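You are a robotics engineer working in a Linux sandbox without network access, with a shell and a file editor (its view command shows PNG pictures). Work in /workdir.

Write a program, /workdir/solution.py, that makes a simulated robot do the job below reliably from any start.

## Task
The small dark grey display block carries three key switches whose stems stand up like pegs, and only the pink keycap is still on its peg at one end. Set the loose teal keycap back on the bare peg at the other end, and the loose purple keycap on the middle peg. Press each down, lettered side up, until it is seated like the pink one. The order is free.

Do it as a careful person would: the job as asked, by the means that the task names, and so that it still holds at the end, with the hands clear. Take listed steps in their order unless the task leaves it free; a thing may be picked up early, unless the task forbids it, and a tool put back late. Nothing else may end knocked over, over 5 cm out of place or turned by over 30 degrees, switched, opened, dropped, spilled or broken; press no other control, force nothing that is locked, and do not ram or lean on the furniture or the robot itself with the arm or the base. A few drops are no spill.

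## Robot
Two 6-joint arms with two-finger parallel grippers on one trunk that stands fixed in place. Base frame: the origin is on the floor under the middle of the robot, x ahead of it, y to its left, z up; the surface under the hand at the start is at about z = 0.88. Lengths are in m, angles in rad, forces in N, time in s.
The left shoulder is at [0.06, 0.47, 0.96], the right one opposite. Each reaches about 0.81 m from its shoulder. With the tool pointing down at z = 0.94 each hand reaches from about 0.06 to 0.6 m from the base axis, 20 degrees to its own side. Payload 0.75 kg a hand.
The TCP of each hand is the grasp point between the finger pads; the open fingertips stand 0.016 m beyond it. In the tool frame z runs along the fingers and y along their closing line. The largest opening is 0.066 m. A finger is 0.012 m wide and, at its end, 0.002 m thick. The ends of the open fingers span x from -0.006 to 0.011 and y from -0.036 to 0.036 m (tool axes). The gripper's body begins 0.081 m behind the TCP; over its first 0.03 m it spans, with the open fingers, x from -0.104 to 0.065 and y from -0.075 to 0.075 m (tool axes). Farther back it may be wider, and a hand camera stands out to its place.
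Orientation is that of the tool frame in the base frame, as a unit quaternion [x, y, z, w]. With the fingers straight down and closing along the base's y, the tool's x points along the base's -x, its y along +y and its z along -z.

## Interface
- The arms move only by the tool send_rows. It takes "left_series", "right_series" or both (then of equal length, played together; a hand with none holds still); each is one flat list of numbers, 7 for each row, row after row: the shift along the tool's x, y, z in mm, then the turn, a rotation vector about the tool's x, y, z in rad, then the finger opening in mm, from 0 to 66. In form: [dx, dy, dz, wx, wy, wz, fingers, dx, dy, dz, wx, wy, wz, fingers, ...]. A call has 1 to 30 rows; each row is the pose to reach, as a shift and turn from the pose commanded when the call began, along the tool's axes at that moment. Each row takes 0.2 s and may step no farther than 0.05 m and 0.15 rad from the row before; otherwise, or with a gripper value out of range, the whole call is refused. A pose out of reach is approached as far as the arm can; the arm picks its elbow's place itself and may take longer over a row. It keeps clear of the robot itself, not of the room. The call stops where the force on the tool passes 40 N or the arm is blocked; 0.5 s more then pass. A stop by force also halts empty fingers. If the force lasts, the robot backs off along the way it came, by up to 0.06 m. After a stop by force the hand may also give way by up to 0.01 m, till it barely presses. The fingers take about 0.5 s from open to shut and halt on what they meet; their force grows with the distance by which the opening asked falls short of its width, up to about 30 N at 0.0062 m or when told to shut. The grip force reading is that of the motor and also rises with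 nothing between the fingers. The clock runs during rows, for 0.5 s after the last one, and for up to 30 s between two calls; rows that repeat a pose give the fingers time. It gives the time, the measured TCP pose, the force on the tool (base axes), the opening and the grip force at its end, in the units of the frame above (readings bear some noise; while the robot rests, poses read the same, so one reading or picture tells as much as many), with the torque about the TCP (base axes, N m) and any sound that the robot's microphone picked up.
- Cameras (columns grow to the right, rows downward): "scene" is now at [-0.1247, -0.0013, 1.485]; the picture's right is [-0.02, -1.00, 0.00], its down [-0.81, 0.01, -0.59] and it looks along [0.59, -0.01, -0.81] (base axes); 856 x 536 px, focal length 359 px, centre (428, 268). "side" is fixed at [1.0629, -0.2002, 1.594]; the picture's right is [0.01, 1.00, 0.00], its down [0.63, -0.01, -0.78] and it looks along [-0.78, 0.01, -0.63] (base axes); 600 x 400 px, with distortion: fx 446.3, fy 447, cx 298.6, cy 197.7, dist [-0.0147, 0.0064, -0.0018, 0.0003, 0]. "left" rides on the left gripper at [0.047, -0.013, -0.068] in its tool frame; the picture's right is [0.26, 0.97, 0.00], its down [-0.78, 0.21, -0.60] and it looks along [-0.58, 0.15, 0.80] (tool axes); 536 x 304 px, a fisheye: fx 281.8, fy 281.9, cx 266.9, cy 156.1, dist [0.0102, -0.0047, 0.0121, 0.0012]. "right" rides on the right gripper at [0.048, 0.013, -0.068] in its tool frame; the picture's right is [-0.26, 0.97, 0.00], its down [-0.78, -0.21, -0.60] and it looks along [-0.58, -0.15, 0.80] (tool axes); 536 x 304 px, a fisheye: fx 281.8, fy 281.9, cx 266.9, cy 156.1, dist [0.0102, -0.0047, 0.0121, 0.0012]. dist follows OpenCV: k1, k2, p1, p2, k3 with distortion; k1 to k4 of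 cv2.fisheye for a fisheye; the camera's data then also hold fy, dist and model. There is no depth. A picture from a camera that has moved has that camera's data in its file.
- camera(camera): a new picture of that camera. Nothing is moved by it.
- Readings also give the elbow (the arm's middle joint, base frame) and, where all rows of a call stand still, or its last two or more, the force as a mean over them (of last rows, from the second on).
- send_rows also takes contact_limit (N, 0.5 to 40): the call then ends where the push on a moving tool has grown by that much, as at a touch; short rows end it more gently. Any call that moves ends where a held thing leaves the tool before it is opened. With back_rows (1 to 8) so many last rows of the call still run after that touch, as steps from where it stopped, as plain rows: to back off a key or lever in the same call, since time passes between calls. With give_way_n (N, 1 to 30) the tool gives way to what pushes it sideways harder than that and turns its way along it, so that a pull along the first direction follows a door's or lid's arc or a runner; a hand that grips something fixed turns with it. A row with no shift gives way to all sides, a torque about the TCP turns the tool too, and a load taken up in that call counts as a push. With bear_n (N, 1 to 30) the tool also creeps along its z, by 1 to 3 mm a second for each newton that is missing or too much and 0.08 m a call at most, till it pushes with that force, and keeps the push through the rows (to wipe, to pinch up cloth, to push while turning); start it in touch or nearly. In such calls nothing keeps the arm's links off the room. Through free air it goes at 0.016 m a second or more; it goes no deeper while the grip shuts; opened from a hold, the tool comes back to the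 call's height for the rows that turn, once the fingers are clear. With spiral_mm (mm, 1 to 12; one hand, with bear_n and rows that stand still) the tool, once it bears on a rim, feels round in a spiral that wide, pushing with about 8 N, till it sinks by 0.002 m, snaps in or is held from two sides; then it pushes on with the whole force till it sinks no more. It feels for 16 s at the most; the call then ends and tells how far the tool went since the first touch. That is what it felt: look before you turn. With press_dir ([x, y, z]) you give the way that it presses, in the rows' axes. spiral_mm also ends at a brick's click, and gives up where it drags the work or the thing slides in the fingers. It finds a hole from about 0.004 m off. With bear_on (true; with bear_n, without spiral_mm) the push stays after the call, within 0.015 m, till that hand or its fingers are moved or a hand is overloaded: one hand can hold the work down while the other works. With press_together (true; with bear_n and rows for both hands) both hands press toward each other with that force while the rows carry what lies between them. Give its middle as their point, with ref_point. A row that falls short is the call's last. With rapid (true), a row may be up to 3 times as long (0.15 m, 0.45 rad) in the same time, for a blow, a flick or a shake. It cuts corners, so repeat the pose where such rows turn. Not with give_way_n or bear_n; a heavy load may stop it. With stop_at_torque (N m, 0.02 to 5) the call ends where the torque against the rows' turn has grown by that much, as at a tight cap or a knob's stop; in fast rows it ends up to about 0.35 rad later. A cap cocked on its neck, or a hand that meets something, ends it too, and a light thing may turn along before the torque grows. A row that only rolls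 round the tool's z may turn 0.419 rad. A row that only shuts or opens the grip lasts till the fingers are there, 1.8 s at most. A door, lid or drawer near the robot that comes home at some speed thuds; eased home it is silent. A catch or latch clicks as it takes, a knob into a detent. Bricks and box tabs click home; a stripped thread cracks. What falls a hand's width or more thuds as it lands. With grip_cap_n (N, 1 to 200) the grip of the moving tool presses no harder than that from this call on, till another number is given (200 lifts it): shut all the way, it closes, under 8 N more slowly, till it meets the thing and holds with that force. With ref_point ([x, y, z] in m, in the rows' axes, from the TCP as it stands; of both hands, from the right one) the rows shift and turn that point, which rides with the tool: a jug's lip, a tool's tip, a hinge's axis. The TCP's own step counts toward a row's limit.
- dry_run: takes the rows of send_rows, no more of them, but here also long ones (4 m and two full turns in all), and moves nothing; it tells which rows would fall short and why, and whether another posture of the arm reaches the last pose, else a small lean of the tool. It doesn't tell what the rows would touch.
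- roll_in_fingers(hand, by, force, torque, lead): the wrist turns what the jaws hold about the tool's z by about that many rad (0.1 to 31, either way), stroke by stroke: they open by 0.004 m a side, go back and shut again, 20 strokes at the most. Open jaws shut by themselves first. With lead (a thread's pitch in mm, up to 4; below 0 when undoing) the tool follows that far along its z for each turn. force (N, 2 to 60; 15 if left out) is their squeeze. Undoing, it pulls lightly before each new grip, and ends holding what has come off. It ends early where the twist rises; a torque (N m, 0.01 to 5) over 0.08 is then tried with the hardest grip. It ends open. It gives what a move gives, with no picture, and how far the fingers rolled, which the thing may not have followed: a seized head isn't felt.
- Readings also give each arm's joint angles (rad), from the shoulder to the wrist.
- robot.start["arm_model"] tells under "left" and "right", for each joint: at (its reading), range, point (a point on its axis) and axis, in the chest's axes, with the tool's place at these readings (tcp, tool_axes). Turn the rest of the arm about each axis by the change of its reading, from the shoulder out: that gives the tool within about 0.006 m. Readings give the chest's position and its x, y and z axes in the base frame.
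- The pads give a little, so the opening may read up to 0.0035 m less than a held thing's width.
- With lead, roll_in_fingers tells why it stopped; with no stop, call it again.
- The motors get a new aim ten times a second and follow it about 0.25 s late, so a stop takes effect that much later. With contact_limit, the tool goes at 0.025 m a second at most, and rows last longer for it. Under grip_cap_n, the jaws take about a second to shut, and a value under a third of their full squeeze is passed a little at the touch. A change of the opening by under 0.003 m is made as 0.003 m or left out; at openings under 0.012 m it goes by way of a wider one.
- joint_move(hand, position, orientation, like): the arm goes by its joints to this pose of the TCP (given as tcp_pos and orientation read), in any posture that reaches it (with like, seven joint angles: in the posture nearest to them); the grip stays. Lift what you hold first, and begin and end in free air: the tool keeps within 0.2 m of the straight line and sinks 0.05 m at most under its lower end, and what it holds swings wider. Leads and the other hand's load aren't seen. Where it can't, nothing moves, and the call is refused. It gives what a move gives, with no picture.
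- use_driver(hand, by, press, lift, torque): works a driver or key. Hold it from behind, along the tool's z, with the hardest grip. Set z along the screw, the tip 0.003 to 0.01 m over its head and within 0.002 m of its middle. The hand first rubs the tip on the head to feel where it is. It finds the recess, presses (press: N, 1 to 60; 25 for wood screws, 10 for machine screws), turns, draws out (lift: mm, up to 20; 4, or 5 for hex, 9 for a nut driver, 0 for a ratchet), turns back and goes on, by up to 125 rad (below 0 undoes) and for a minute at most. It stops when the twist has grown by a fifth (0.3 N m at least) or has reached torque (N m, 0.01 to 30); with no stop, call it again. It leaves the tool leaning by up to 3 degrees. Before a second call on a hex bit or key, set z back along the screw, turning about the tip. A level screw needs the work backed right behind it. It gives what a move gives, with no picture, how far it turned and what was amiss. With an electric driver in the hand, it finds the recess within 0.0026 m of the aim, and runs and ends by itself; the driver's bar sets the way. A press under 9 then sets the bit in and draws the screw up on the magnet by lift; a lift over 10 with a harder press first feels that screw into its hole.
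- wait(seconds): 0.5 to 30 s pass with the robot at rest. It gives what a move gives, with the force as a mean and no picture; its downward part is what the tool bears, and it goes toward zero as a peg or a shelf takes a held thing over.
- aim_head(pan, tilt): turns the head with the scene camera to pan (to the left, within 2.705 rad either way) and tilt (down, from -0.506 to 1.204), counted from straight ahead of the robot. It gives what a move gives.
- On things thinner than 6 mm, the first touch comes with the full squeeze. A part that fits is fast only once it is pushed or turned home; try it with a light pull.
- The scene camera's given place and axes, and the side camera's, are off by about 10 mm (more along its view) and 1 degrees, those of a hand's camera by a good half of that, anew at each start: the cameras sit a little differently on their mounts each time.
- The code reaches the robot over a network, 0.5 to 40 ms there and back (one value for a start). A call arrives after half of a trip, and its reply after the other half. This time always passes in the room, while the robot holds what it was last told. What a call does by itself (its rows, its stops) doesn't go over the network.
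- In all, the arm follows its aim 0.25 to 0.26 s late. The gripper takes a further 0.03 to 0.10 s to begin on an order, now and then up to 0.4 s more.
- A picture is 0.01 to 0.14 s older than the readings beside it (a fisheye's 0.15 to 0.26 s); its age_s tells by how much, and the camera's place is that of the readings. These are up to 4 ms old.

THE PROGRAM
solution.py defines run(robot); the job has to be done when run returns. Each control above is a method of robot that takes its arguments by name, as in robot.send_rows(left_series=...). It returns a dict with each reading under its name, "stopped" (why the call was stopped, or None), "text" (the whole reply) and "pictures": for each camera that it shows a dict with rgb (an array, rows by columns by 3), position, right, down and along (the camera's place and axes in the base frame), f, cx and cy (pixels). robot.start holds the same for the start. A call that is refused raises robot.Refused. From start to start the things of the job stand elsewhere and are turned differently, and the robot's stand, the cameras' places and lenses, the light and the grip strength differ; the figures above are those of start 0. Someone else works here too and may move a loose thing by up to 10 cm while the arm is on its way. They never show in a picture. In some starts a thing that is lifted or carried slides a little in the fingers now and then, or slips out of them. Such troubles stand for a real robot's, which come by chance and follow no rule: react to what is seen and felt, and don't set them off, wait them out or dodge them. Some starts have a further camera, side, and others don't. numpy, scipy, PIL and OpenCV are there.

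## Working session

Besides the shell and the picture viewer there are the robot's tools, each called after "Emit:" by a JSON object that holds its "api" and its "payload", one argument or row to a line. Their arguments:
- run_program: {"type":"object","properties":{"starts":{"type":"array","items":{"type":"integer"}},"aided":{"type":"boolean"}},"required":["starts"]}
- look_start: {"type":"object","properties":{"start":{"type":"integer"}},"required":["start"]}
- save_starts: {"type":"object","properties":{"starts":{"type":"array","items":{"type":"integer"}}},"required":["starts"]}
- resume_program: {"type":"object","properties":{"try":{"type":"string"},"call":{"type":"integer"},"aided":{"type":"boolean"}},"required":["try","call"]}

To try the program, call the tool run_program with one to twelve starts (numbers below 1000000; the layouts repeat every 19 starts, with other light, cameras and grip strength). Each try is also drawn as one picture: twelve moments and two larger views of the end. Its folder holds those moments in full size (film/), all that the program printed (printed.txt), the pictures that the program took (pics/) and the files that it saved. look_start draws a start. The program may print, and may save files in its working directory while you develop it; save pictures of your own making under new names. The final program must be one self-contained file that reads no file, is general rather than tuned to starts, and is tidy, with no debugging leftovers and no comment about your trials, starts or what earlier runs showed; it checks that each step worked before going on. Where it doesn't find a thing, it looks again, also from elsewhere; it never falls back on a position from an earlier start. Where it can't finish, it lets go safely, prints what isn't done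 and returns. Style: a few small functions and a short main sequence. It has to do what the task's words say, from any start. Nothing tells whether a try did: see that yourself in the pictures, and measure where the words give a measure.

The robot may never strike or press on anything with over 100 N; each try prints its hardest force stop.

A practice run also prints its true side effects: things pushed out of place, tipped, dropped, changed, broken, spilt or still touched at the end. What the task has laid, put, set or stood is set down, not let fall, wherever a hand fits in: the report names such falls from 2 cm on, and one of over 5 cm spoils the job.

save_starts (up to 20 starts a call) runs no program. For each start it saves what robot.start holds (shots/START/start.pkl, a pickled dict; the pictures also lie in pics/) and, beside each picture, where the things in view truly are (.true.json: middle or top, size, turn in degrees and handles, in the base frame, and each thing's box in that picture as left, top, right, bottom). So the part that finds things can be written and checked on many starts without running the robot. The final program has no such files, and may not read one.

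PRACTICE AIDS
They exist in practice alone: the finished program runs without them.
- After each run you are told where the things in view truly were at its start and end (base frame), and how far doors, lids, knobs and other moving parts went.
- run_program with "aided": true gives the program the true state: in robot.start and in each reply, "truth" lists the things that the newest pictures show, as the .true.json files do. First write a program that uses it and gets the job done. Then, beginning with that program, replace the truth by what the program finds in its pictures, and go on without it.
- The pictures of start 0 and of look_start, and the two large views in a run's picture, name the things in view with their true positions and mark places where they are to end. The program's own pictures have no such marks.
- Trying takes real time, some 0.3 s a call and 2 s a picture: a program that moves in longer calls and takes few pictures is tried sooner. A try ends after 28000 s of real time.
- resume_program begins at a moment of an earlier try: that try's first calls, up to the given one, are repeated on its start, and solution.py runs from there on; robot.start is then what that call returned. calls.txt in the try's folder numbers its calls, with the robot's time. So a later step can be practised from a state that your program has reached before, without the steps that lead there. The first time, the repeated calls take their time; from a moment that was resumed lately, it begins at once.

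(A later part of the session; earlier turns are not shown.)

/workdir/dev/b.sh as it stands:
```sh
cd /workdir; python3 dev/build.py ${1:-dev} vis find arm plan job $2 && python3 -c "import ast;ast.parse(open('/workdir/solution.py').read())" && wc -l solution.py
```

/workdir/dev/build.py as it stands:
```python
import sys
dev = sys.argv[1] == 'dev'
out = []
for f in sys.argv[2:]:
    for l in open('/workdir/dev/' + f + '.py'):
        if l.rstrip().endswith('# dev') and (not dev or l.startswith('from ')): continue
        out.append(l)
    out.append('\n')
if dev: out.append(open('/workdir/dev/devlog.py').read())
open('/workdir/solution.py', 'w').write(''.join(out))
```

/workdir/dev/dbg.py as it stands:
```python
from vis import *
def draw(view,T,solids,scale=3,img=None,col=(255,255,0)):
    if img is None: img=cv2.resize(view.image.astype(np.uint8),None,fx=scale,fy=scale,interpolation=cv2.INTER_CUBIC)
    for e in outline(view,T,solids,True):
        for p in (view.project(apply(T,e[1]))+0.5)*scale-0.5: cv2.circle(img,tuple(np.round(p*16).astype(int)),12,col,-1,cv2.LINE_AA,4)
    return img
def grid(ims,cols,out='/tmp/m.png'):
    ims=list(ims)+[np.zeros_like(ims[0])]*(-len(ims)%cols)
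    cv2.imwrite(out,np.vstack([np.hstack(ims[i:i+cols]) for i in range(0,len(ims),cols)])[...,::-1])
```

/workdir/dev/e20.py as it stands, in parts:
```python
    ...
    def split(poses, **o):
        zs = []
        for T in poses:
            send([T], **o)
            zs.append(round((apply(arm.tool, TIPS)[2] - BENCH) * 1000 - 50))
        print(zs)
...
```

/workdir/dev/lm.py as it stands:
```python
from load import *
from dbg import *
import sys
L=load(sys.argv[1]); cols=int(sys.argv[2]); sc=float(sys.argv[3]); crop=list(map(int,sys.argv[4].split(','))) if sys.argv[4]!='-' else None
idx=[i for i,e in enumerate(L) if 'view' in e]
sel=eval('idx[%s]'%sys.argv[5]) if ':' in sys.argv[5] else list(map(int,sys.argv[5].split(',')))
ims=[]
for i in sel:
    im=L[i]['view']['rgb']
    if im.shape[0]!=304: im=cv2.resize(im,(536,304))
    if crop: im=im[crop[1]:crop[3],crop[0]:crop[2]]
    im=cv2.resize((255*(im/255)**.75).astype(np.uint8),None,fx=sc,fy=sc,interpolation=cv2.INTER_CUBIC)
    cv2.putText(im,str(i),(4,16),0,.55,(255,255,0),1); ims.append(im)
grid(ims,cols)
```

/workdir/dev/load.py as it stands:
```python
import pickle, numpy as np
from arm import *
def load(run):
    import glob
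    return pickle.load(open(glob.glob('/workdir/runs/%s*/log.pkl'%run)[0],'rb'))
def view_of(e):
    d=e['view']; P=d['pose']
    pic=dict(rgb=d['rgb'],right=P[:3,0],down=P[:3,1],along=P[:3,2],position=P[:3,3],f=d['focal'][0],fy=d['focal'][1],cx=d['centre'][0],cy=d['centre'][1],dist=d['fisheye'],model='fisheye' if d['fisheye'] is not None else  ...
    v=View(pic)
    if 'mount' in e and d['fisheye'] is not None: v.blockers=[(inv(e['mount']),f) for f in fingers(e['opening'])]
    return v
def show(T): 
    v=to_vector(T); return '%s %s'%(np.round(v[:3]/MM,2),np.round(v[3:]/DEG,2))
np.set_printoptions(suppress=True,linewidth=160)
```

```bash
cd /workdir/dev; grep -v " look" ../runs/027_start23/log.txt | sed -n 36,108p | cut -c1-150
```

```text
43 sight {agree: 0.94, b: [480.5, 110.41, 880.32]}
44 aside {aside: 2.07, miss: [3.59, -1.65, 20.15, -0.63, 1.16, 5.3]}
45 send l t60.5 p[467.7, 79.1, 930.6] lag[-1.4, 0.2, -5.7] F[-9.7, 9.0, -3.4] op15.8 g3.4  
46 settle {miss: [-1.33, -0.2, -2.92], turn: [-0.16, 0.42, 0.04], bias: [3.57, 8.2, 7.06, 1.01, -8.23, 5.15]}
47 send l t62.2 p[472.6, 83.3, 934.5] lag[0.0, 0.0, 0.0] F[-13.1, 12.7, -4.7] op0.0 g6.3 stopped in row 4 (left hand): the held thing left the tool; t
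48 send l t63.0 p[472.6, 83.3, 934.6] lag[-0.4, 0.4, -3.5] F[-4.0, 4.3, -3.6] op0.0 g6.4  
49 send l t64.3 p[472.8, 83.2, 934.9] lag[-0.2, 0.3, -3.2] F[-4.8, 2.9, -2.8] op28.0 g0.1  
50 send l t65.5 p[472.1, 84.5, 971.7] lag[-0.1, 0.8, -18.9] F[-2.9, 1.2, -9.5] op28.0 g0.1  
51 trouble {what: stopped in row 4 (left hand): the held thing left the tool; the commanded pose is now the measured one}
52 send l t66.4 p[472.6, 84.8, 987.1] lag[1.6, -0.7, -15.7] F[16.5, -15.9, 1.7] op28.0 g0.2  
53 send l t72.0 p[328.0, 362.4, 1062.7] lag[3.7, -0.7, -4.0] F[12.4, -5.5, 5.5] op28.0 g0.0  
54 send r t73.0 p[327.7, -359.8, 1059.1] lag[-5.0, -1.3, -0.5] F[-10.8, -5.2, -6.0] op66.0 g0.2  
55 survey {block: [0.46, 0.11, 0.88, -0.0, -0.0, 1.2], caps: {teal: [0.477, 0.102], purple: [0.366, -0.06]}}
56 send r t79.9 p[367.1, -57.8, 948.3] lag[-1.9, -1.5, 1.1] F[-14.4, -20.1, -5.9] op66.0 g0.0  
58 cap {roll: 0, agree: 0.82, v: [386.18, -70.63, 879.56, -2.28, -1.59, 5.93]}
59 plan {side: right, cost: 2.1, lean: 8.0, roll: [0.0, 0.0], yaws: [-84.1, 45.0], to: [386.18, 0.0, 879.56]}
60 send r t87.9 p[367.5, -56.5, 948.8] lag[-1.5, -0.2, 1.6] F[-12.7, -16.9, -3.9] op34.0 g0.1  
61 send r t93.0 p[385.4, -73.4, 948.4] lag[-1.4, 0.8, 1.9] F[-16.7, -22.9, -6.1] op34.0 g0.1  
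62 send r t93.9 p[385.1, -71.5, 936.4] lag[-1.4, 3.1, -1.3] F[8.7, 11.0, 5.5] op34.0 g0.1  
64 cap {roll: 0, agree: 0.89, v: [383.28, -70.96, 881.15, -2.23, -1.73, 6.41]}
65 aside {aside: 3.13, miss: [-0.8, 3.19, 35.78, -0.18, 0.32, -0.54]}
66 send r t97.4 p[382.1, -69.5, 915.8] lag[-2.1, 2.6, -1.8] F[7.8, 11.1, 4.7] op34.0 g0.0  
67 settle {miss: [-1.81, 3.0, 3.89], turn: [0.03, 0.64, 0.04], bias: [1.13, 6.14, 10.79, -1.97, -7.29, 2.8]}
68 send r t99.1 p[383.1, -71.3, 912.9] lag[-2.2, 2.6, -2.3] F[1.2, 1.3, 0.6] op34.0 g0.1  
69 settle {miss: [-0.81, 1.2, 0.99], turn: [-0.04, 0.23, -0.04], bias: [0.61, 6.59, 11.11, -2.7, -7.1, 2.65]}
71 cap {roll: 0, agree: 0.82, v: [382.89, -69.28, 881.52, -3.06, -2.2, 6.89]}
72 aside {aside: 0.82, miss: [-0.63, 0.95, 12.54, -0.4, 1.08, -0.43]}
73 send r t101.8 p[382.1, -72.7, 907.3] lag[-2.5, 2.1, 3.3] F[-8.5, -11.5, -0.7] op34.0 g0.1  
74 send r t102.6 p[381.9, -72.6, 904.4] lag[-2.5, 2.5, 3.9] F[-3.2, -3.7, 2.9] op34.0 g0.0  
75 send r t103.3 p[382.4, -73.1, 902.1] lag[-1.9, 2.2, 3.6] F[-2.5, -6.2, 2.6] op34.0 g0.0  
76 send r t104.1 p[381.8, -72.8, 899.2] lag[-2.4, 2.6, 1.7] F[-12.9, -17.5, -1.6] op34.0 g0.0  
77 sunk {miss: -1.06}
79 cap {roll: 0, agree: 0.85, v: [382.01, -68.21, 881.87, -2.36, -2.67, 7.48]}
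80 aside {aside: 1.27, miss: [1.37, -0.54, -1.53, -1.98, -0.67, -0.78]}
81 send r t107.5 p[382.2, -70.2, 907.9] lag[-1.4, 1.9, -3.8] F[6.4, 6.5, 2.4] op34.0 g0.0  
82 settle {miss: [0.21, 0.15, -0.73], turn: [0.12, -0.21, 0.04], bias: [0.57, 5.04, 13.06, -2.46, -8.73, 2.44]}
84 cap {roll: 0, agree: 0.85, v: [382.92, -68.97, 881.66, -3.04, -0.25, 6.05]}
85 aside {aside: 1.61, miss: [-1.88, -0.39, 7.46, 2.46, 0.43, 1.3]}
86 send r t110.2 p[381.1, -69.6, 905.9] lag[-1.9, 3.3, 4.4] F[-3.4, -4.7, 1.7] op34.0 g0.0  
87 send r t110.9 p[381.0, -70.2, 902.3] lag[-1.8, 3.0, 3.6] F[-7.2, -8.7, 0.3] op34.0 g0.1  
88 send r t111.7 p[381.0, -70.2, 902.0] lag[-1.8, 3.1, 4.2] F[-7.9, -10.0, -0.2] op34.0 g0.1  
89 send r t112.4 p[380.6, -70.3, 901.2] lag[-2.1, 3.1, 4.3] F[4.0, 6.1, 6.0] op34.0 g0.1  
90 send r t113.2 p[380.5, -70.4, 900.9] lag[-2.1, 3.1, 4.7] F[2.3, 6.1, 5.3] op34.0 g0.1  
91 send r t113.9 p[380.6, -70.8, 899.9] lag[-2.0, 2.7, 4.4] F[4.1, 7.2, 6.4] op34.0 g0.0  
92 sunk {miss: -0.44}
94 cap {roll: 0, agree: 0.82, v: [382.17, -68.49, 881.68, -2.69, -2.19, 6.87]}
95 aside {aside: 1.72, miss: [-0.98, -1.43, -0.9, -0.2, -0.26, 0.67]}
96 send r t117.8 p[379.1, -70.7, 899.1] lag[-3.5, 2.8, 3.6] F[-8.9, -12.0, 2.5] op17.3 g4.5  {grip_cap_n: 3}
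97 send r t118.9 p[379.2, -70.6, 899.1] lag[-3.4, 2.9, 3.6] F[-8.5, -9.3, 3.7] op17.3 g4.2  {grip_cap_n: 5}
98 send r t120.3 p[377.2, -70.6, 949.1] lag[-2.2, -0.1, -21.0] F[-1.4, -1.2, -8.9] op17.3 g4.4  
99 send r t125.5 p[379.1, 8.1, 954.9] lag[-1.0, -0.2, -0.9] F[0.8, -0.1, 3.9] op17.2 g4.1  
101 bare {bare: np.True_}
102 send r t128.6 p[382.4, 5.6, 907.4] lag[-2.2, 2.0, -5.2] F[7.7, 8.8, 2.9] op17.2 g4.2  
103 settle {miss: [-0.37, 0.34, -1.61], turn: [0.14, 0.27, -0.1], bias: [0.15, 3.16, 15.01, -2.03, -10.38, 2.44]}
104 send r t131.3 p[381.8, 4.5, 898.2] lag[-1.1, 3.5, 14.6] F[1.7, 1.9, 13.5] op17.2 g4.3  
105 send r t132.5 p[381.8, 4.5, 898.2] lag[-2.0, 1.7, -4.1] F[3.0, 4.2, 2.7] op17.3 g4.7  
106 send r t133.6 p[382.4, 3.7, 898.2] lag[-1.4, 0.9, -4.1] F[10.6, 16.6, 7.3] op28.1 g0.2  
107 send r t134.8 p[380.8, 3.1, 929.4] lag[-1.4, -0.4, -24.0] F[3.2, 4.6, -6.7] op28.3 g0.0  
108 send l t135.7 p[327.8, 362.2, 1059.3] lag[-3.3, 3.1, -0.3] F[-11.7, 5.7, -9.1] op28.0 g0.0  
109 send r t137.1 p[377.6, 1.7, 982.2] lag[-1.9, 0.6, -24.4] F[0.6, -0.2, -8.7] op28.3 g0.1  
110 send r t143.5 p[327.5, -358.8, 1061.9] lag[3.2, 4.1, -4.8] F[14.0, 6.1, 4.2] op28.3 g0.1  
111 survey {block: [0.46, 0.11, 0.88, -0.0, -0.0, 1.2], caps: {teal: [0.477, 0.103], purple: [0.367, 0.009]}}
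112 send l t150.7 p[478.5, 102.1, 953.0] lag[0.2, 2.0, 5.7] F[-20.6, 19.0, -6.0] op28.0 g0.1  
114 cap {T: None, roll: 0, agree: 0.0, v: None}
115 cap {T: None, roll: 3.14, agree: 0.0, v: None}
116 cap {T: None, roll: 1.86, agree: 0.0, v: None}
117 trouble {what: it was not seen lying flat where it had been}
118 send l t154.3 p[477.3, 101.7, 989.5] lag[0.1, -0.5, -16.5] F[4.2, -3.9, -5.5] op28.0 g0.0  
119 send l t159.7 p[327.1, 361.9, 1064.7] lag[2.6, -1.7, -2.0] F[12.7, -5.9, 4.3] op28.0 g0.1  
120 send r t160.7 p[327.5, -359.8, 1058.2] lag[-4.7, -0.6, -0.7] F[-10.9, -5.0, -5.8] op28.3 g0.1  
121 survey {block: [0.46, 0.11, 0.88, -0.0, -0.0, 1.2], caps: {teal: [0.477, 0.102], purple: [0.367, 0.009]}}
122 send l t168.5 p[369.5, 8.6, 953.0] lag[1.1, 2.2, 5.8] F[-15.8, 24.5, -6.7] op28.0 g0.1  
124 cap {roll: 0, agree: 0.85, v: [381.0, 0.17, 877.52, -0.35, -0.88, 122.9]}
```

```bash
cd /workdir/dev; grep -h "snapped\|nosnap" ../runs/02[2-7]*/log.txt | cut -d' ' -f2- | sed 's/{force: //;s/miss: //;s/[{}]//g' | sort | awk '{printf "%s  |  ", $0; if(NR%2==0)print ""}'; echo; python3 lm.py 027_start26 4 1.9 190,20,360,150 134,143,171,199,232; cp /tmp/m.png /tmp/m1.png;  grep -n "nosnap\|snapped" ../runs/027_start26/log.txt ../runs/027_start29/log.txt | cut -c1-60
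```

```text
nosnap [-0.01, 1.52, -4.19, 1.19, 1.02, -0.44]  |  nosnap [-1.23, 0.34, -4.17, -0.55, 7.64, 0.24]  |  
nosnap [-1.83, 0.06, -4.39, 1.49, 3.06, -0.32]  |  nosnap [-1.87, 0.16, -4.44, 1.34, 2.03, -0.02]  |  
nosnap [-2.88, -0.55, -3.97, 0.9, 2.42, -0.94]  |  nosnap [0.34, 1.02, -3.76, 1.65, 0.58, -0.19]  |  
nosnap [0.74, 0.28, -3.98, 1.63, 1.3, -0.98]  |  nosnap [0.78, 1.0, -3.83, 1.72, 1.54, -0.76]  |  
snapped 10, [-0.05, -0.16, -0.19, 0.36, 1.44, 0.47]  |  snapped 10, [-0.06, 0.06, 0.16, -0.4, 0.33, 0.16]  |  
snapped 10, [-0.28, -0.17, -0.15, 0.07, 1.46, 0.19]  |  snapped 10, [0.12, 0.26, -0.74, 1.63, 1.89, -0.78]  |  
snapped 10, [0.13, 0.1, -0.66, 0.56, 1.09, -0.57]  |  snapped 10, [0.13, 0.16, -0.5, -0.99, -0.07, -0.11]  |  
snapped 10, [0.14, -0.06, -2.67, -2.78, 5.19, -0.52]  |  snapped 10, [0.18, 0.31, -0.86, 0.22, 2.69, -0.89]  |  
snapped 10, [0.21, 0.14, -1.02, -2.09, 3.41, -1.1]  |  snapped 10, [0.31, 0.1, -0.83, -1.46, 1.84, -0.78]  |  
snapped 10, [0.31, 0.19, -0.85, -0.5, 1.2, -1.09]  |  snapped 10, [0.32, 0.15, -1.76, -0.45, 3.48, -0.64]  |  
snapped 10, [0.33, 0.02, -0.53, 1.38, -1.98, 0.39]  |  snapped 10, [0.35, 0.42, -3.88, -7.2, 2.77, 0.37]  |  
snapped 10, [0.36, -0.2, -1.21, 1.05, 2.08, 1.06]  |  snapped 10, [0.37, 0.1, -1.08, 0.85, 2.32, -0.86]  |  
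snapped 10, [0.4, 0.0, -0.63, 0.49, 0.48, -0.16]  |  snapped 10, [0.42, -0.03, -1.72, 0.41, 1.94, -0.58]  |  
snapped 10, [0.44, 0.05, -1.55, -2.23, 0.03, -1.04]  |  snapped 10, [0.45, 0.25, -1.05, -2.4, 0.22, -1.15]  |  
snapped 10, [0.45, 0.28, -1.72, -2.62, 3.62, -1.36]  |  snapped 10, [0.48, 0.08, -0.9, -1.47, 1.95, -0.15]  |  
snapped 10, [0.48, 0.17, -1.58, 0.52, 1.62, 0.81]  |  snapped 10, [0.5, 0.14, -1.27, -0.45, 1.23, -0.24]  |  
snapped 10, [0.53, -0.02, -1.05, 0.06, 0.8, -0.64]  |  snapped 10, [0.53, -0.2, -1.28, 0.62, 2.27, 0.31]  |  
snapped 10, [0.56, -0.2, -1.84, 0.95, 1.61, 1.15]  |  snapped 10, [0.58, -0.22, -1.15, 0.17, -0.94, -0.08]  |  
snapped 10, [0.62, -0.13, -2.05, -0.0, 0.12, 0.19]  |  snapped 10, [0.65, -0.19, -1.75, -0.34, -0.65, 0.23]  |  
snapped 10, [0.66, -0.07, -1.95, 0.1, 0.79, 0.21]  |  snapped 10, [0.71, 0.23, -1.86, 0.59, 2.41, 0.05]  |  
snapped 10, [0.71, 0.28, -2.04, -0.9, 1.66, 0.07]  |  snapped 10, [0.79, 0.27, -2.24, -0.24, 3.81, -1.38]  |  
snapped 10, [0.79, 0.4, -2.61, -4.04, 5.28, -1.37]  |  snapped 10, [0.8, 0.17, -2.75, 0.04, 3.15, -0.32]  |  
snapped 10, [0.83, 0.31, -2.17, -1.19, 4.54, -1.46]  |  snapped 10, [0.84, -0.02, -1.54, -1.6, 0.77, -0.22]  |  
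snapped 10, [0.86, 0.06, -2.87, 1.94, 3.16, 0.43]  |  snapped 10, [1.04, -0.21, -2.5, 0.61, 1.98, 0.09]  |  
snapped 10, [1.04, -0.3, -1.48, 2.06, -0.58, -0.25]  |  snapped 10, [1.09, 0.13, -1.07, 0.64, -1.44, -0.78]  |  
snapped 10, [1.16, 0.09, -2.69, -2.19, 3.82, -2.53]  |  snapped 10, [1.17, -0.15, -1.59, 1.56, 0.64, -0.05]  |  
snapped 10, [1.3, -0.41, -2.41, 4.3, 2.45, 0.35]  |  snapped 10, [1.44, 0.53, -3.41, -6.31, 4.48, -1.46]  |  
snapped 10, [1.69, 0.13, -1.98, -1.57, -0.99, -0.64]  |  snapped 10, [1.93, -0.17, -1.83, 1.33, -0.91, -0.11]  |  
snapped 10, [2.34, -0.17, -2.27, 2.38, -3.08, 0.64]  |  
../runs/027_start26/log.txt:83:82 snapped {force: 10, miss: 
../runs/027_start26/log.txt:147:146 nosnap {miss: [-1.23, 0.
../runs/027_start26/log.txt:175:174 nosnap {miss: [-2.88, -0
../runs/027_start26/log.txt:203:202 nosnap {miss: [-1.87, 0.
../runs/027_start26/log.txt:225:224 nosnap {miss: [-1.83, 0.
../runs/027_start26/log.txt:300:299 snapped {force: 10, miss
../runs/027_start29/log.txt:62:61 nosnap {miss: [-0.01, 1.52
../runs/027_start29/log.txt:104:103 nosnap {miss: [0.34, 1.0
../runs/027_start29/log.txt:148:147 nosnap {miss: [0.74, 0.2
../runs/027_start29/log.txt:178:177 nosnap {miss: [0.78, 1.0
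../runs/027_start29/log.txt:299:298 snapped {force: 10, miss
../runs/027_start29/log.txt:367:366 snapped {force: 10, missTraceback (most recent call last):
  File "/workdir/dev/lm.py", line 9, in <module>
    im=L[i]['view']['rgb']
       ~~~~^^^^^^^^
KeyError: 'view'
```

```bash
cd /workdir/dev; cat > t36.py <<'EOF'
from load import *
from dbg import grid
import sys
ims=[]
for run,tags in (('027_start26',('nosnap','snapped')),('027_start29',('nosnap','snapped'))):
    L=load(run)
    for i,e in enumerate(L):
        if e['tag'] in tags:
            j=max(k for k in range(i) if 'view' in L[k])
            im=L[j]['view']['rgb'][30:160,200:350]
            im=cv2.resize((255*(im/255)**.75).astype(np.uint8),None,fx=2.2,fy=2.2,interpolation=cv2.INTER_CUBIC)
            cv2.putText(im,'%s %d %s'%(run[-2:],j,e['tag']),(4,16),0,.55,(255,255,0),1); ims.append(im)
grid(ims,4)
EOF
python3 t36.py
```

```text
(no output)
```

View /tmp/m.png

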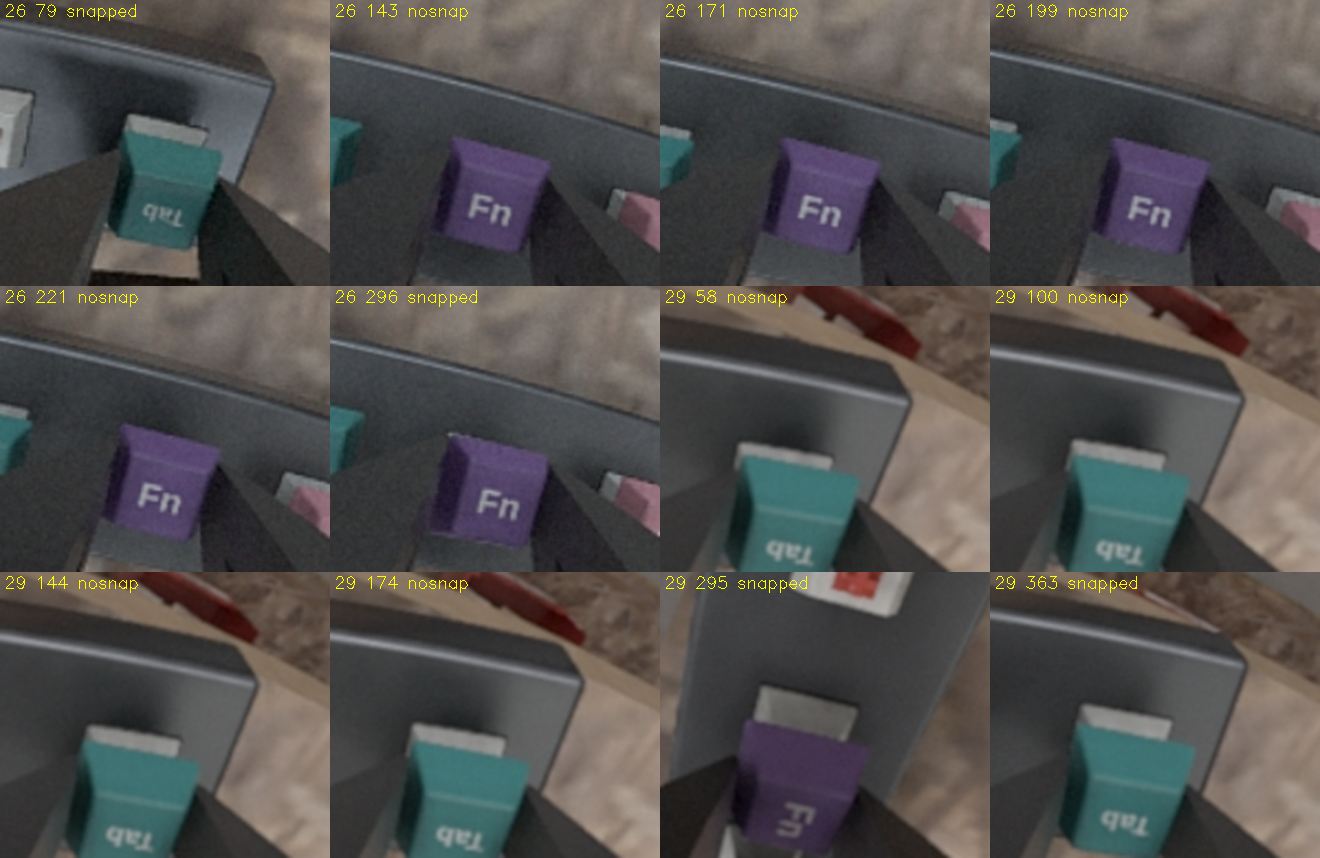

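```bash
cd /workdir/dev; cat > r2.py <<'EOF'
from job import *  # dev
def run(robot):
    for cam in ('left',):
        r = robot.camera(camera=cam)
        for t in r['truth'] if isinstance(r['truth'], list) else sum(r['truth'].values(), []):
            if 'keycap' in str(t.get('name', t)): print(t)
EOF
sh b.sh dev r2; awk '$2>156 && $2<190' ../runs/027_start26/calls.txt | tr '\n' ';'; echo; sed -n 46,62p ../runs/027_start29/log.txt | cut -c1-140;  awk '$2>55 && $2<85' ../runs/027_start29/calls.txt | tr '\n' ';'
```

```text
1088 solution.py
99 156.7 s send_rows;100 157.7 s wait;101 157.8 s camera;102 160.8 s send_rows;103 161.9 s send_rows;104 163.4 s send_rows;105 164.8 s send_rows;106 165.9 s send_rows;107 166.9 s wait;108 167.0 s camera;109 168.7 s send_rows;110 169.8 s send_rows;111 171.3 s send_rows;112 172.4 s wait;113 172.4 s camera;114 175.0 s send_rows;115 176.1 s wait;116 176.1 s camera;117 179.2 s send_rows;118 180.2 s wait;119 180.3 s camera;120 182.8 s send_rows;121 183.9 s send_rows;122 185.5 s send_rows;123 186.8 s send_rows;124 187.9 s send_rows;125 189.0 s wait;126 189.0 s camera;
45 sight {agree: 0.91, b: [252.4, 78.64, 880.15]}
46 aside {aside: 9.34, miss: [5.76, 5.45, 20.87, -4.94, 2.34, 3.3]}
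47 send l t51.7 p[249.6, 107.8, 934.5] lag[-0.5, -0.6, -2.9] F[-0.5, 0.8, 0.7] op17.0 g3.9  
48 settle {miss: [-1.06, -0.59, -0.6], turn: [-0.1, -0.24, 0.24], bias: [1.3, 8.18, 6.99, 7.39, -4.9, 0.67]}
49 look 
50 held {like: 0.96, op: 17.0, d: [0.27, 0.08, 0.05, -5.39, 2.04, -0.21]}
51 sight {agree: 0.84, b: [251.89, 77.98, 879.74]}
52 aside {aside: 0.57, miss: [0.04, -1.19, 11.74, -0.19, -2.57, 0.98]}
53 send l t56.1 p[249.9, 109.4, 923.3] lag[0.4, -0.3, 5.0] F[-5.3, 8.0, 4.6] op17.0 g3.3  
54 send l t57.2 p[250.1, 109.3, 923.1] lag[0.6, -0.4, 4.8] F[-5.1, 12.7, 2.2] op16.7 g14.0  {grip_cap_n: 15}
55 send l t58.8 p[250.2, 109.2, 920.3] lag[2.1, -3.6, 11.9] F[0.1, -3.3, 13.0] op16.4 g13.6  
56 send l t60.1 p[249.6, 109.4, 919.9] lag[2.3, -5.0, 16.4] F[0.0, 0.2, 17.3] op16.4 g14.1  
57 send l t61.5 p[249.3, 109.7, 919.2] lag[2.6, -6.0, 19.6] F[1.7, -6.7, 25.5] op16.4 g14.8  
58 look 
59 held {like: 0.91, op: 16.4, d: [0.55, 0.16, -0.89, -6.4, 5.13, -1.5]}
60 sight {agree: 0.84, b: [251.36, 78.18, 879.5]}
61 nosnap {miss: [-0.01, 1.52, -4.19, 1.19, 1.02, -0.44]}
40 56.1 s send_rows;41 57.2 s send_rows;42 58.8 s send_rows;43 60.1 s send_rows;44 61.5 s send_rows;45 62.5 s wait;46 62.5 s camera;47 64.2 s send_rows;48 65.5 s send_rows;49 66.5 s send_rows;50 67.5 s wait;51 67.5 s camera;52 70.5 s send_rows;53 72.2 s send_rows;54 74.0 s send_rows;55 75.0 s wait;56 75.0 s camera;57 78.2 s send_rows;58 79.2 s wait;59 79.3 s camera;60 81.6 s send_rows;61 83.3 s send_rows;
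```

Emit:
{"api": "resume_program", "payload": {
  "try": "027_start26",
  "call": 107,
  "aided": true
}}

```text
start 26: the program ran to its end; ended at 167 s after 1 calls; force stops 0; side effects: cap holder/cap2 is still touched; picture: runs/028_start26/film.png
truly, at the start (base frame, m): keycap display block middle [0.274, 0.13, 0.893], turned 83.0 degrees; keycap middle [0.38, -0.02, 0.884], turned -90.0 degrees; keycap middle [0.278, 0.162, 0.911], turned 83.0 degrees; keycap middle [0.4, 0.2, 0.884], turned -90.0 degrees; red test key middle [0.55, -0.336, 0.915], slid to -0.0 (shut 0.0, open 0.004); yellow test key middle [0.55, -0.36, 0.915], slid to -0.0 (shut 0.0, open 0.004)
truly, at the end (base frame, m): keycap display block middle [0.275, 0.13, 0.893], turned 84.0 degrees; keycap middle [0.274, 0.13, 0.909], turned 84.0 degrees; keycap middle [0.271, 0.098, 0.911], turned 84.0 degrees; keycap middle [0.278, 0.162, 0.911], turned 84.0 degrees; yellow test key middle [0.55, -0.36, 0.915], slid to -0.0 (shut 0.0, open 0.004); green test key middle [0.55, -0.384, 0.915], slid to -0.0 (shut 0.0, open 0.004); red test key middle [0.55, -0.336, 0.915], slid to -0.0 (shut 0.0, open 0.004); blue test key middle [0.55, -0.408, 0.915], slid to -0.0 (shut 0.0, open 0.004); key tester middle [0.58, -0.38, 0.894], turned -90.0 degrees; red-stem key switch middle [0.547, -0.515, 0.892], turned -66.0 degrees; key tester switch middle [0.598, -0.424, 0.908], turned to 9.0 degrees (shut 9.0, open -9.0); brown-stem key switch middle [0.547, -0.547, 0.892], turned -96.0 degrees; red-stem key switch middle [0.585, -0.512, 0.892], turned -91.0 degrees; switch tray middle [0.565, -0.55, 0.889], turned -88.0 degrees; brown-stem key switch middle [0.584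, -0.55, 0.892], turned -66.0 degrees; blue-stem key switch middle [0.585, -0.587, 0.892], turned -69.0 degrees
truly, parts that move: red test key slides from 0 (shut) to 4 (open) mm: -0 at the start, -0 to -0 on the way, -0 at the end; yellow test key slides from 0 (shut) to 4 (open) mm: -0 at the start, -0 to -0 on the way, -0 at the end; green test key slides from 0 (shut) to 4 (open) mm: -0 at the start, -0 to -0 on the way, -0 at the end; blue test key slides from 0 (shut) to 4 (open) mm: -0 at the start, -0 to -0 on the way, -0 at the end; key tester switch turns from 9 (shut) to -9 (open) degrees: 9 at the start, 9 to 9 on the way, 9 at the end
{'name': 'keycap display block', 'centre': [0.275, 0.13, 0.893], 'size': [0.1, 0.04, 0.026], 'yaw': 84.0, 'tilt': 0, 'foot_top_z': [0.88, 0.906]}
{'name': 'keycap', 'centre': [0.274, 0.13, 0.909], 'size': [0.018, 0.018, 0.009], 'yaw': 84.0, 'tilt': 7, 'foot_top_z': [0.903, 0.915]}
{'name': 'keycap', 'centre': [0.271, 0.098, 0.911], 'size': [0.018, 0.018, 0.009], 'yaw': 84.0, 'tilt': 0, 'foot_top_z': [0.907, 0.916]}
{'name': 'keycap', 'centre': [0.278, 0.162, 0.911], 'size': [0.018, 0.018, 0.009], 'yaw': 84.0, 'tilt': 0, 'foot_top_z': [0.907, 0.916]}
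{'name': 'keycap', 'centre': [0.667, -0.521, 0.888], 'size': [0.018, 0.018, 0.009], 'yaw': -82.0, 'tilt': 0, 'foot_top_z': [0.884, 0.893]}
{'name': 'keycap', 'centre': [0.668, -0.562, 0.888], 'size': [0.018, 0.018, 0.009], 'yaw': -105.0, 'tilt': 0, 'foot_top_z': [0.884, 0.893]}
{'name': 'keycap', 'centre': [0.702, -0.524, 0.888], 'size': [0.018, 0.018, 0.009], 'yaw': -101.0, 'tilt': 0, 'foot_top_z': [0.884, 0.893]}
{'name': 'keycap tray', 'centre': [0.685, -0.56, 0.889], 'size': [0.13, 0.085, 0.018], 'yaw': -93.0, 'tilt': 0, 'foot_top_z': [0.88, 0.898]}
```

Emit:
{"api": "resume_program", "payload": {
  "try": "027_start29",
  "call": 45,
  "aided": true
}}

```text
start 29: the program ran to its end; ended at 63 s after 1 calls; force stops 0; side effects: cap holder/cap is still touched; picture: runs/029_start29/film.png
truly, at the start (base frame, m): keycap display block middle [0.256, 0.084, 0.893], turned -78.0 degrees; keycap middle [0.262, 0.053, 0.911], turned -78.0 degrees; keycap middle [0.4, 0.2, 0.884], turned -90.0 degrees; keycap middle [0.38, -0.02, 0.884], turned -90.0 degrees; five-light frame plate middle [0.664, 0.441, 0.882], turned -91.0 degrees; divider strip middle [0.65, 0.243, 0.881], turned -91.0 degrees; aluminium offcut middle [0.502, 0.665, 0.881], turned -26.0 degrees; red test key middle [0.55, -0.336, 0.915], slid to -0.0 (shut 0.0, open 0.004); number-pad switch plate middle [0.7, 0.094, 0.881], turned -89.0 degrees; yellow test key middle [0.55, -0.36, 0.915], slid to -0.0 (shut 0.0, open 0.004)
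truly, at the end (base frame, m): keycap display block middle [0.256, 0.084, 0.893], turned -78.0 degrees; keycap middle [0.248, 0.116, 0.909], turned -77.0 degrees; keycap middle [0.262, 0.053, 0.911], turned -78.0 degrees; keycap middle [0.38, -0.02, 0.884], turned -90.0 degrees; yellow test key middle [0.55, -0.36, 0.915], slid to -0.0 (shut 0.0, open 0.004); green test key middle [0.55, -0.384, 0.915], slid to -0.0 (shut 0.0, open 0.004); red test key middle [0.55, -0.336, 0.915], slid to -0.0 (shut 0.0, open 0.004); blue test key middle [0.55, -0.408, 0.915], slid to -0.0 (shut 0.0, open 0.004); key tester middle [0.58, -0.38, 0.894], turned -90.0 degrees; key tester switch middle [0.598, -0.424, 0.908], turned to 9.0 degrees (shut 9.0, open -9.0); red-stem key switch middle [0.547, -0.515, 0.892], turned -66.0 degrees; brown-stem key switch middle [0.547, -0.547, 0.892], turned -96.0 degrees; red-stem key switch middle [0.585, -0.512, 0.892], turned -91.0 degrees; switch tray middle [0.565, -0.55, 0.889], turned -88.0 degrees; brown-stem key switch middle [0.584, -0.55, 0.892], turned -66.0 degrees; blue-stem key switch middle [0.585, -0.587, 0.892], turned -69.0 degrees
truly, parts that move: red test key slides from 0 (shut) to 4 (open) mm: -0 at the start, -0 to -0 on the way, -0 at the end; yellow test key slides from 0 (shut) to 4 (open) mm: -0 at the start, -0 to -0 on the way, -0 at the end; green test key slides from 0 (shut) to 4 (open) mm: -0 at the start, -0 to -0 on the way, -0 at the end; blue test key slides from 0 (shut) to 4 (open) mm: -0 at the start, -0 to -0 on the way, -0 at the end; key tester switch turns from 9 (shut) to -9 (open) degrees: 9 at the start, 9 to 9 on the way, 9 at the end
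{'name': 'keycap display block', 'centre': [0.256, 0.084, 0.893], 'size': [0.1, 0.04, 0.026], 'yaw': -78.0, 'tilt': 0, 'foot_top_z': [0.88, 0.906]}
{'name': 'keycap', 'centre': [0.248, 0.116, 0.909], 'size': [0.018, 0.018, 0.009], 'yaw': -77.0, 'tilt': 6, 'foot_top_z': [0.903, 0.914]}
{'name': 'keycap', 'centre': [0.262, 0.053, 0.911], 'size': [0.018, 0.018, 0.009], 'yaw': -78.0, 'tilt': 0, 'foot_top_z': [0.907, 0.916]}
{'name': 'keycap', 'centre': [0.38, -0.02, 0.884], 'size': [0.018, 0.018, 0.009], 'yaw': -90.0, 'tilt': 0, 'foot_top_z': [0.88, 0.889]}
{'name': 'keycap', 'centre': [0.667, -0.521, 0.888], 'size': [0.018, 0.018, 0.009], 'yaw': -82.0, 'tilt': 0, 'foot_top_z': [0.884, 0.893]}
{'name': 'keycap', 'centre': [0.668, -0.562, 0.888], 'size': [0.018, 0.018, 0.009], 'yaw': -105.0, 'tilt': 0, 'foot_top_z': [0.884, 0.893]}
{'name': 'keycap', 'centre': [0.702, -0.524, 0.888], 'size': [0.018, 0.018, 0.009], 'yaw': -101.0, 'tilt': 0, 'foot_top_z': [0.884, 0.893]}
{'name': 'keycap tray', 'centre': [0.685, -0.56, 0.889], 'size': [0.13, 0.085, 0.018], 'yaw': -93.0, 'tilt': 0, 'foot_top_z': [0.88, 0.898]}
```

```bash
cd /workdir/dev; cat > t37.py <<'EOF'
from load import *
import glob,sys
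for d in sorted(sum([glob.glob('/workdir/runs/%s_*'%r) for r in sys.argv[1:]],[])):
    try: L=pickle.load(open(d+'/log.pkl','rb'))
    except Exception: continue
    out=[];cur=None
    for i,e in enumerate(L):
        if e['tag']!='send': continue
        r=e['reply']; s=e['side']
        cap=e['options'].get('grip_cap_n')
        if cap and cur is None: cur=dict(t=r['clock'],ops=[],s=s)
        if cur is None or s!=cur['s']: continue
        op=e['opening']*1000
        if not cur['ops'] or abs(op-cur['ops'][-1][1])>0.35 : cur['ops'].append((r['clock']-cur['t'],op,r[s+'_gripper_force']))
        if op>20 or op<5:
            out.append(('SLIP ' if op<5 else '')+s[0]+' '+' '.join('%.0fs:%.1f(%d)'%o for o in cur['ops'][:-1])+' end %.0fs'%(r['clock']-cur['t'])); cur=None
    if any('SLIP' in o for o in out) or '-a' in sys.argv: print(d.split('/')[-1],' | '.join(out))
EOF
python3 t37.py 019 020 021 022 023 026 027
```

```text
022_start10 SLIP l 0s:15.0(6) 1s:14.6(8) end 16s | r 0s:15.5(5) 1s:15.1(9) end 25s | SLIP l 0s:14.6(5) end 5s | SLIP l 0s:14.8(4) 2s:14.3(13) end 5s | SLIP l 0s:14.8(3) 2s:14.3(14) end 12s | l 0s:15.6(3) 2s:15.1(14) end 20s
022_start13 l 0s:15.4(4) 2s:14.9(12) end 30s | SLIP r 0s:15.8(4) end 8s
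023_start3 SLIP l 0s:17.0(4) end 13s | SLIP r 0s:16.3(4) end 4s | r 0s:16.8(4) 21s:16.3(15) end 27s
026_start3 l 0s:17.8(1) 1s:17.3(5) 9s:16.8(3) end 38s | r 0s:16.8(4) 17s:16.1(14) end 22s | l 0s:17.3(4) end 21s | l 0s:17.3(3) 9s:16.8(2) end 27s | SLIP l 0s:16.8(3) end 4s | SLIP l 0s:17.0(3) end 8s | l 0s:17.3(5) end 38s
027_start23 SLIP l 0s:16.0(3) end 16s | r 0s:17.3(4) end 16s | l 0s:16.9(3) 20s:16.3(15) end 26s
027_start24 SLIP l 0s:16.3(3) end 3s | r 0s:16.1(2) 14s:15.6(4) end 22s | l 0s:16.8(4) 19s:16.3(13) end 25s
027_start27 SLIP l 0s:16.7(2) 1s:16.3(7) end 6s | SLIP r 0s:15.9(3) end 8s | l 0s:17.3(4) 28s:16.7(14) end 34s | l 0s:17.4(4) 25s:16.5(14) end 31s
027_start30 SLIP l 0s:17.1(3) 2s:17.5(2) end 6s | r 0s:17.1(3) 16s:16.4(14) end 22s | l 0s:16.4(3) 16s:15.7(15) end 21s
```

```bash
cd /workdir/dev; python3 - <<'EOF'
from load import *
from dbg import grid
L=load('027_start23')
idx=[i for i,e in enumerate(L) if 'view' in e]
print([(i,L[i]['tag']) for i in idx][:45])
ims=[]
for i in (41,55,113,194,229):
    j=max(k for k in idx if k<=i)
    im=L[j]['view']['rgb']
    if im.shape[0]!=304: im=cv2.resize(im[130:282,200:468],(536,304),interpolation=cv2.INTER_CUBIC)
    im=(255*(im/255)**.75).astype(np.uint8).copy()
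    cv2.putText(im,str(j),(4,16),0,.55,(255,255,0),1); ims.append(cv2.resize(im,None,fx=1.2,fy=1.2))
grid(ims,2)
EOF
```

```text
[(1, 'look'), (4, 'look'), (6, 'survey'), (8, 'look'), (14, 'look'), (21, 'look'), (26, 'look'), (33, 'look'), (41, 'look'), (55, 'survey'), (57, 'look'), (63, 'look'), (70, 'look'), (78, 'look'), (83, 'look'), (93, 'look'), (100, 'look'), (111, 'survey'), (113, 'look'), (121, 'survey'), (123, 'look'), (129, 'look'), (136, 'look'), (145, 'look'), (154, 'look'), (161, 'look'), (173, 'look'), (180, 'look'), (187, 'look'), (192, 'survey'), (194, 'look'), (202, 'survey'), (204, 'look'), (212, 'survey'), (214, 'look'), (222, 'survey'), (224, 'look'), (231, 'look'), (238, 'survey'), (240, 'look'), (248, 'survey'), (250, 'look'), (257, 'look'), (264, 'survey'), (266, 'look')]
```

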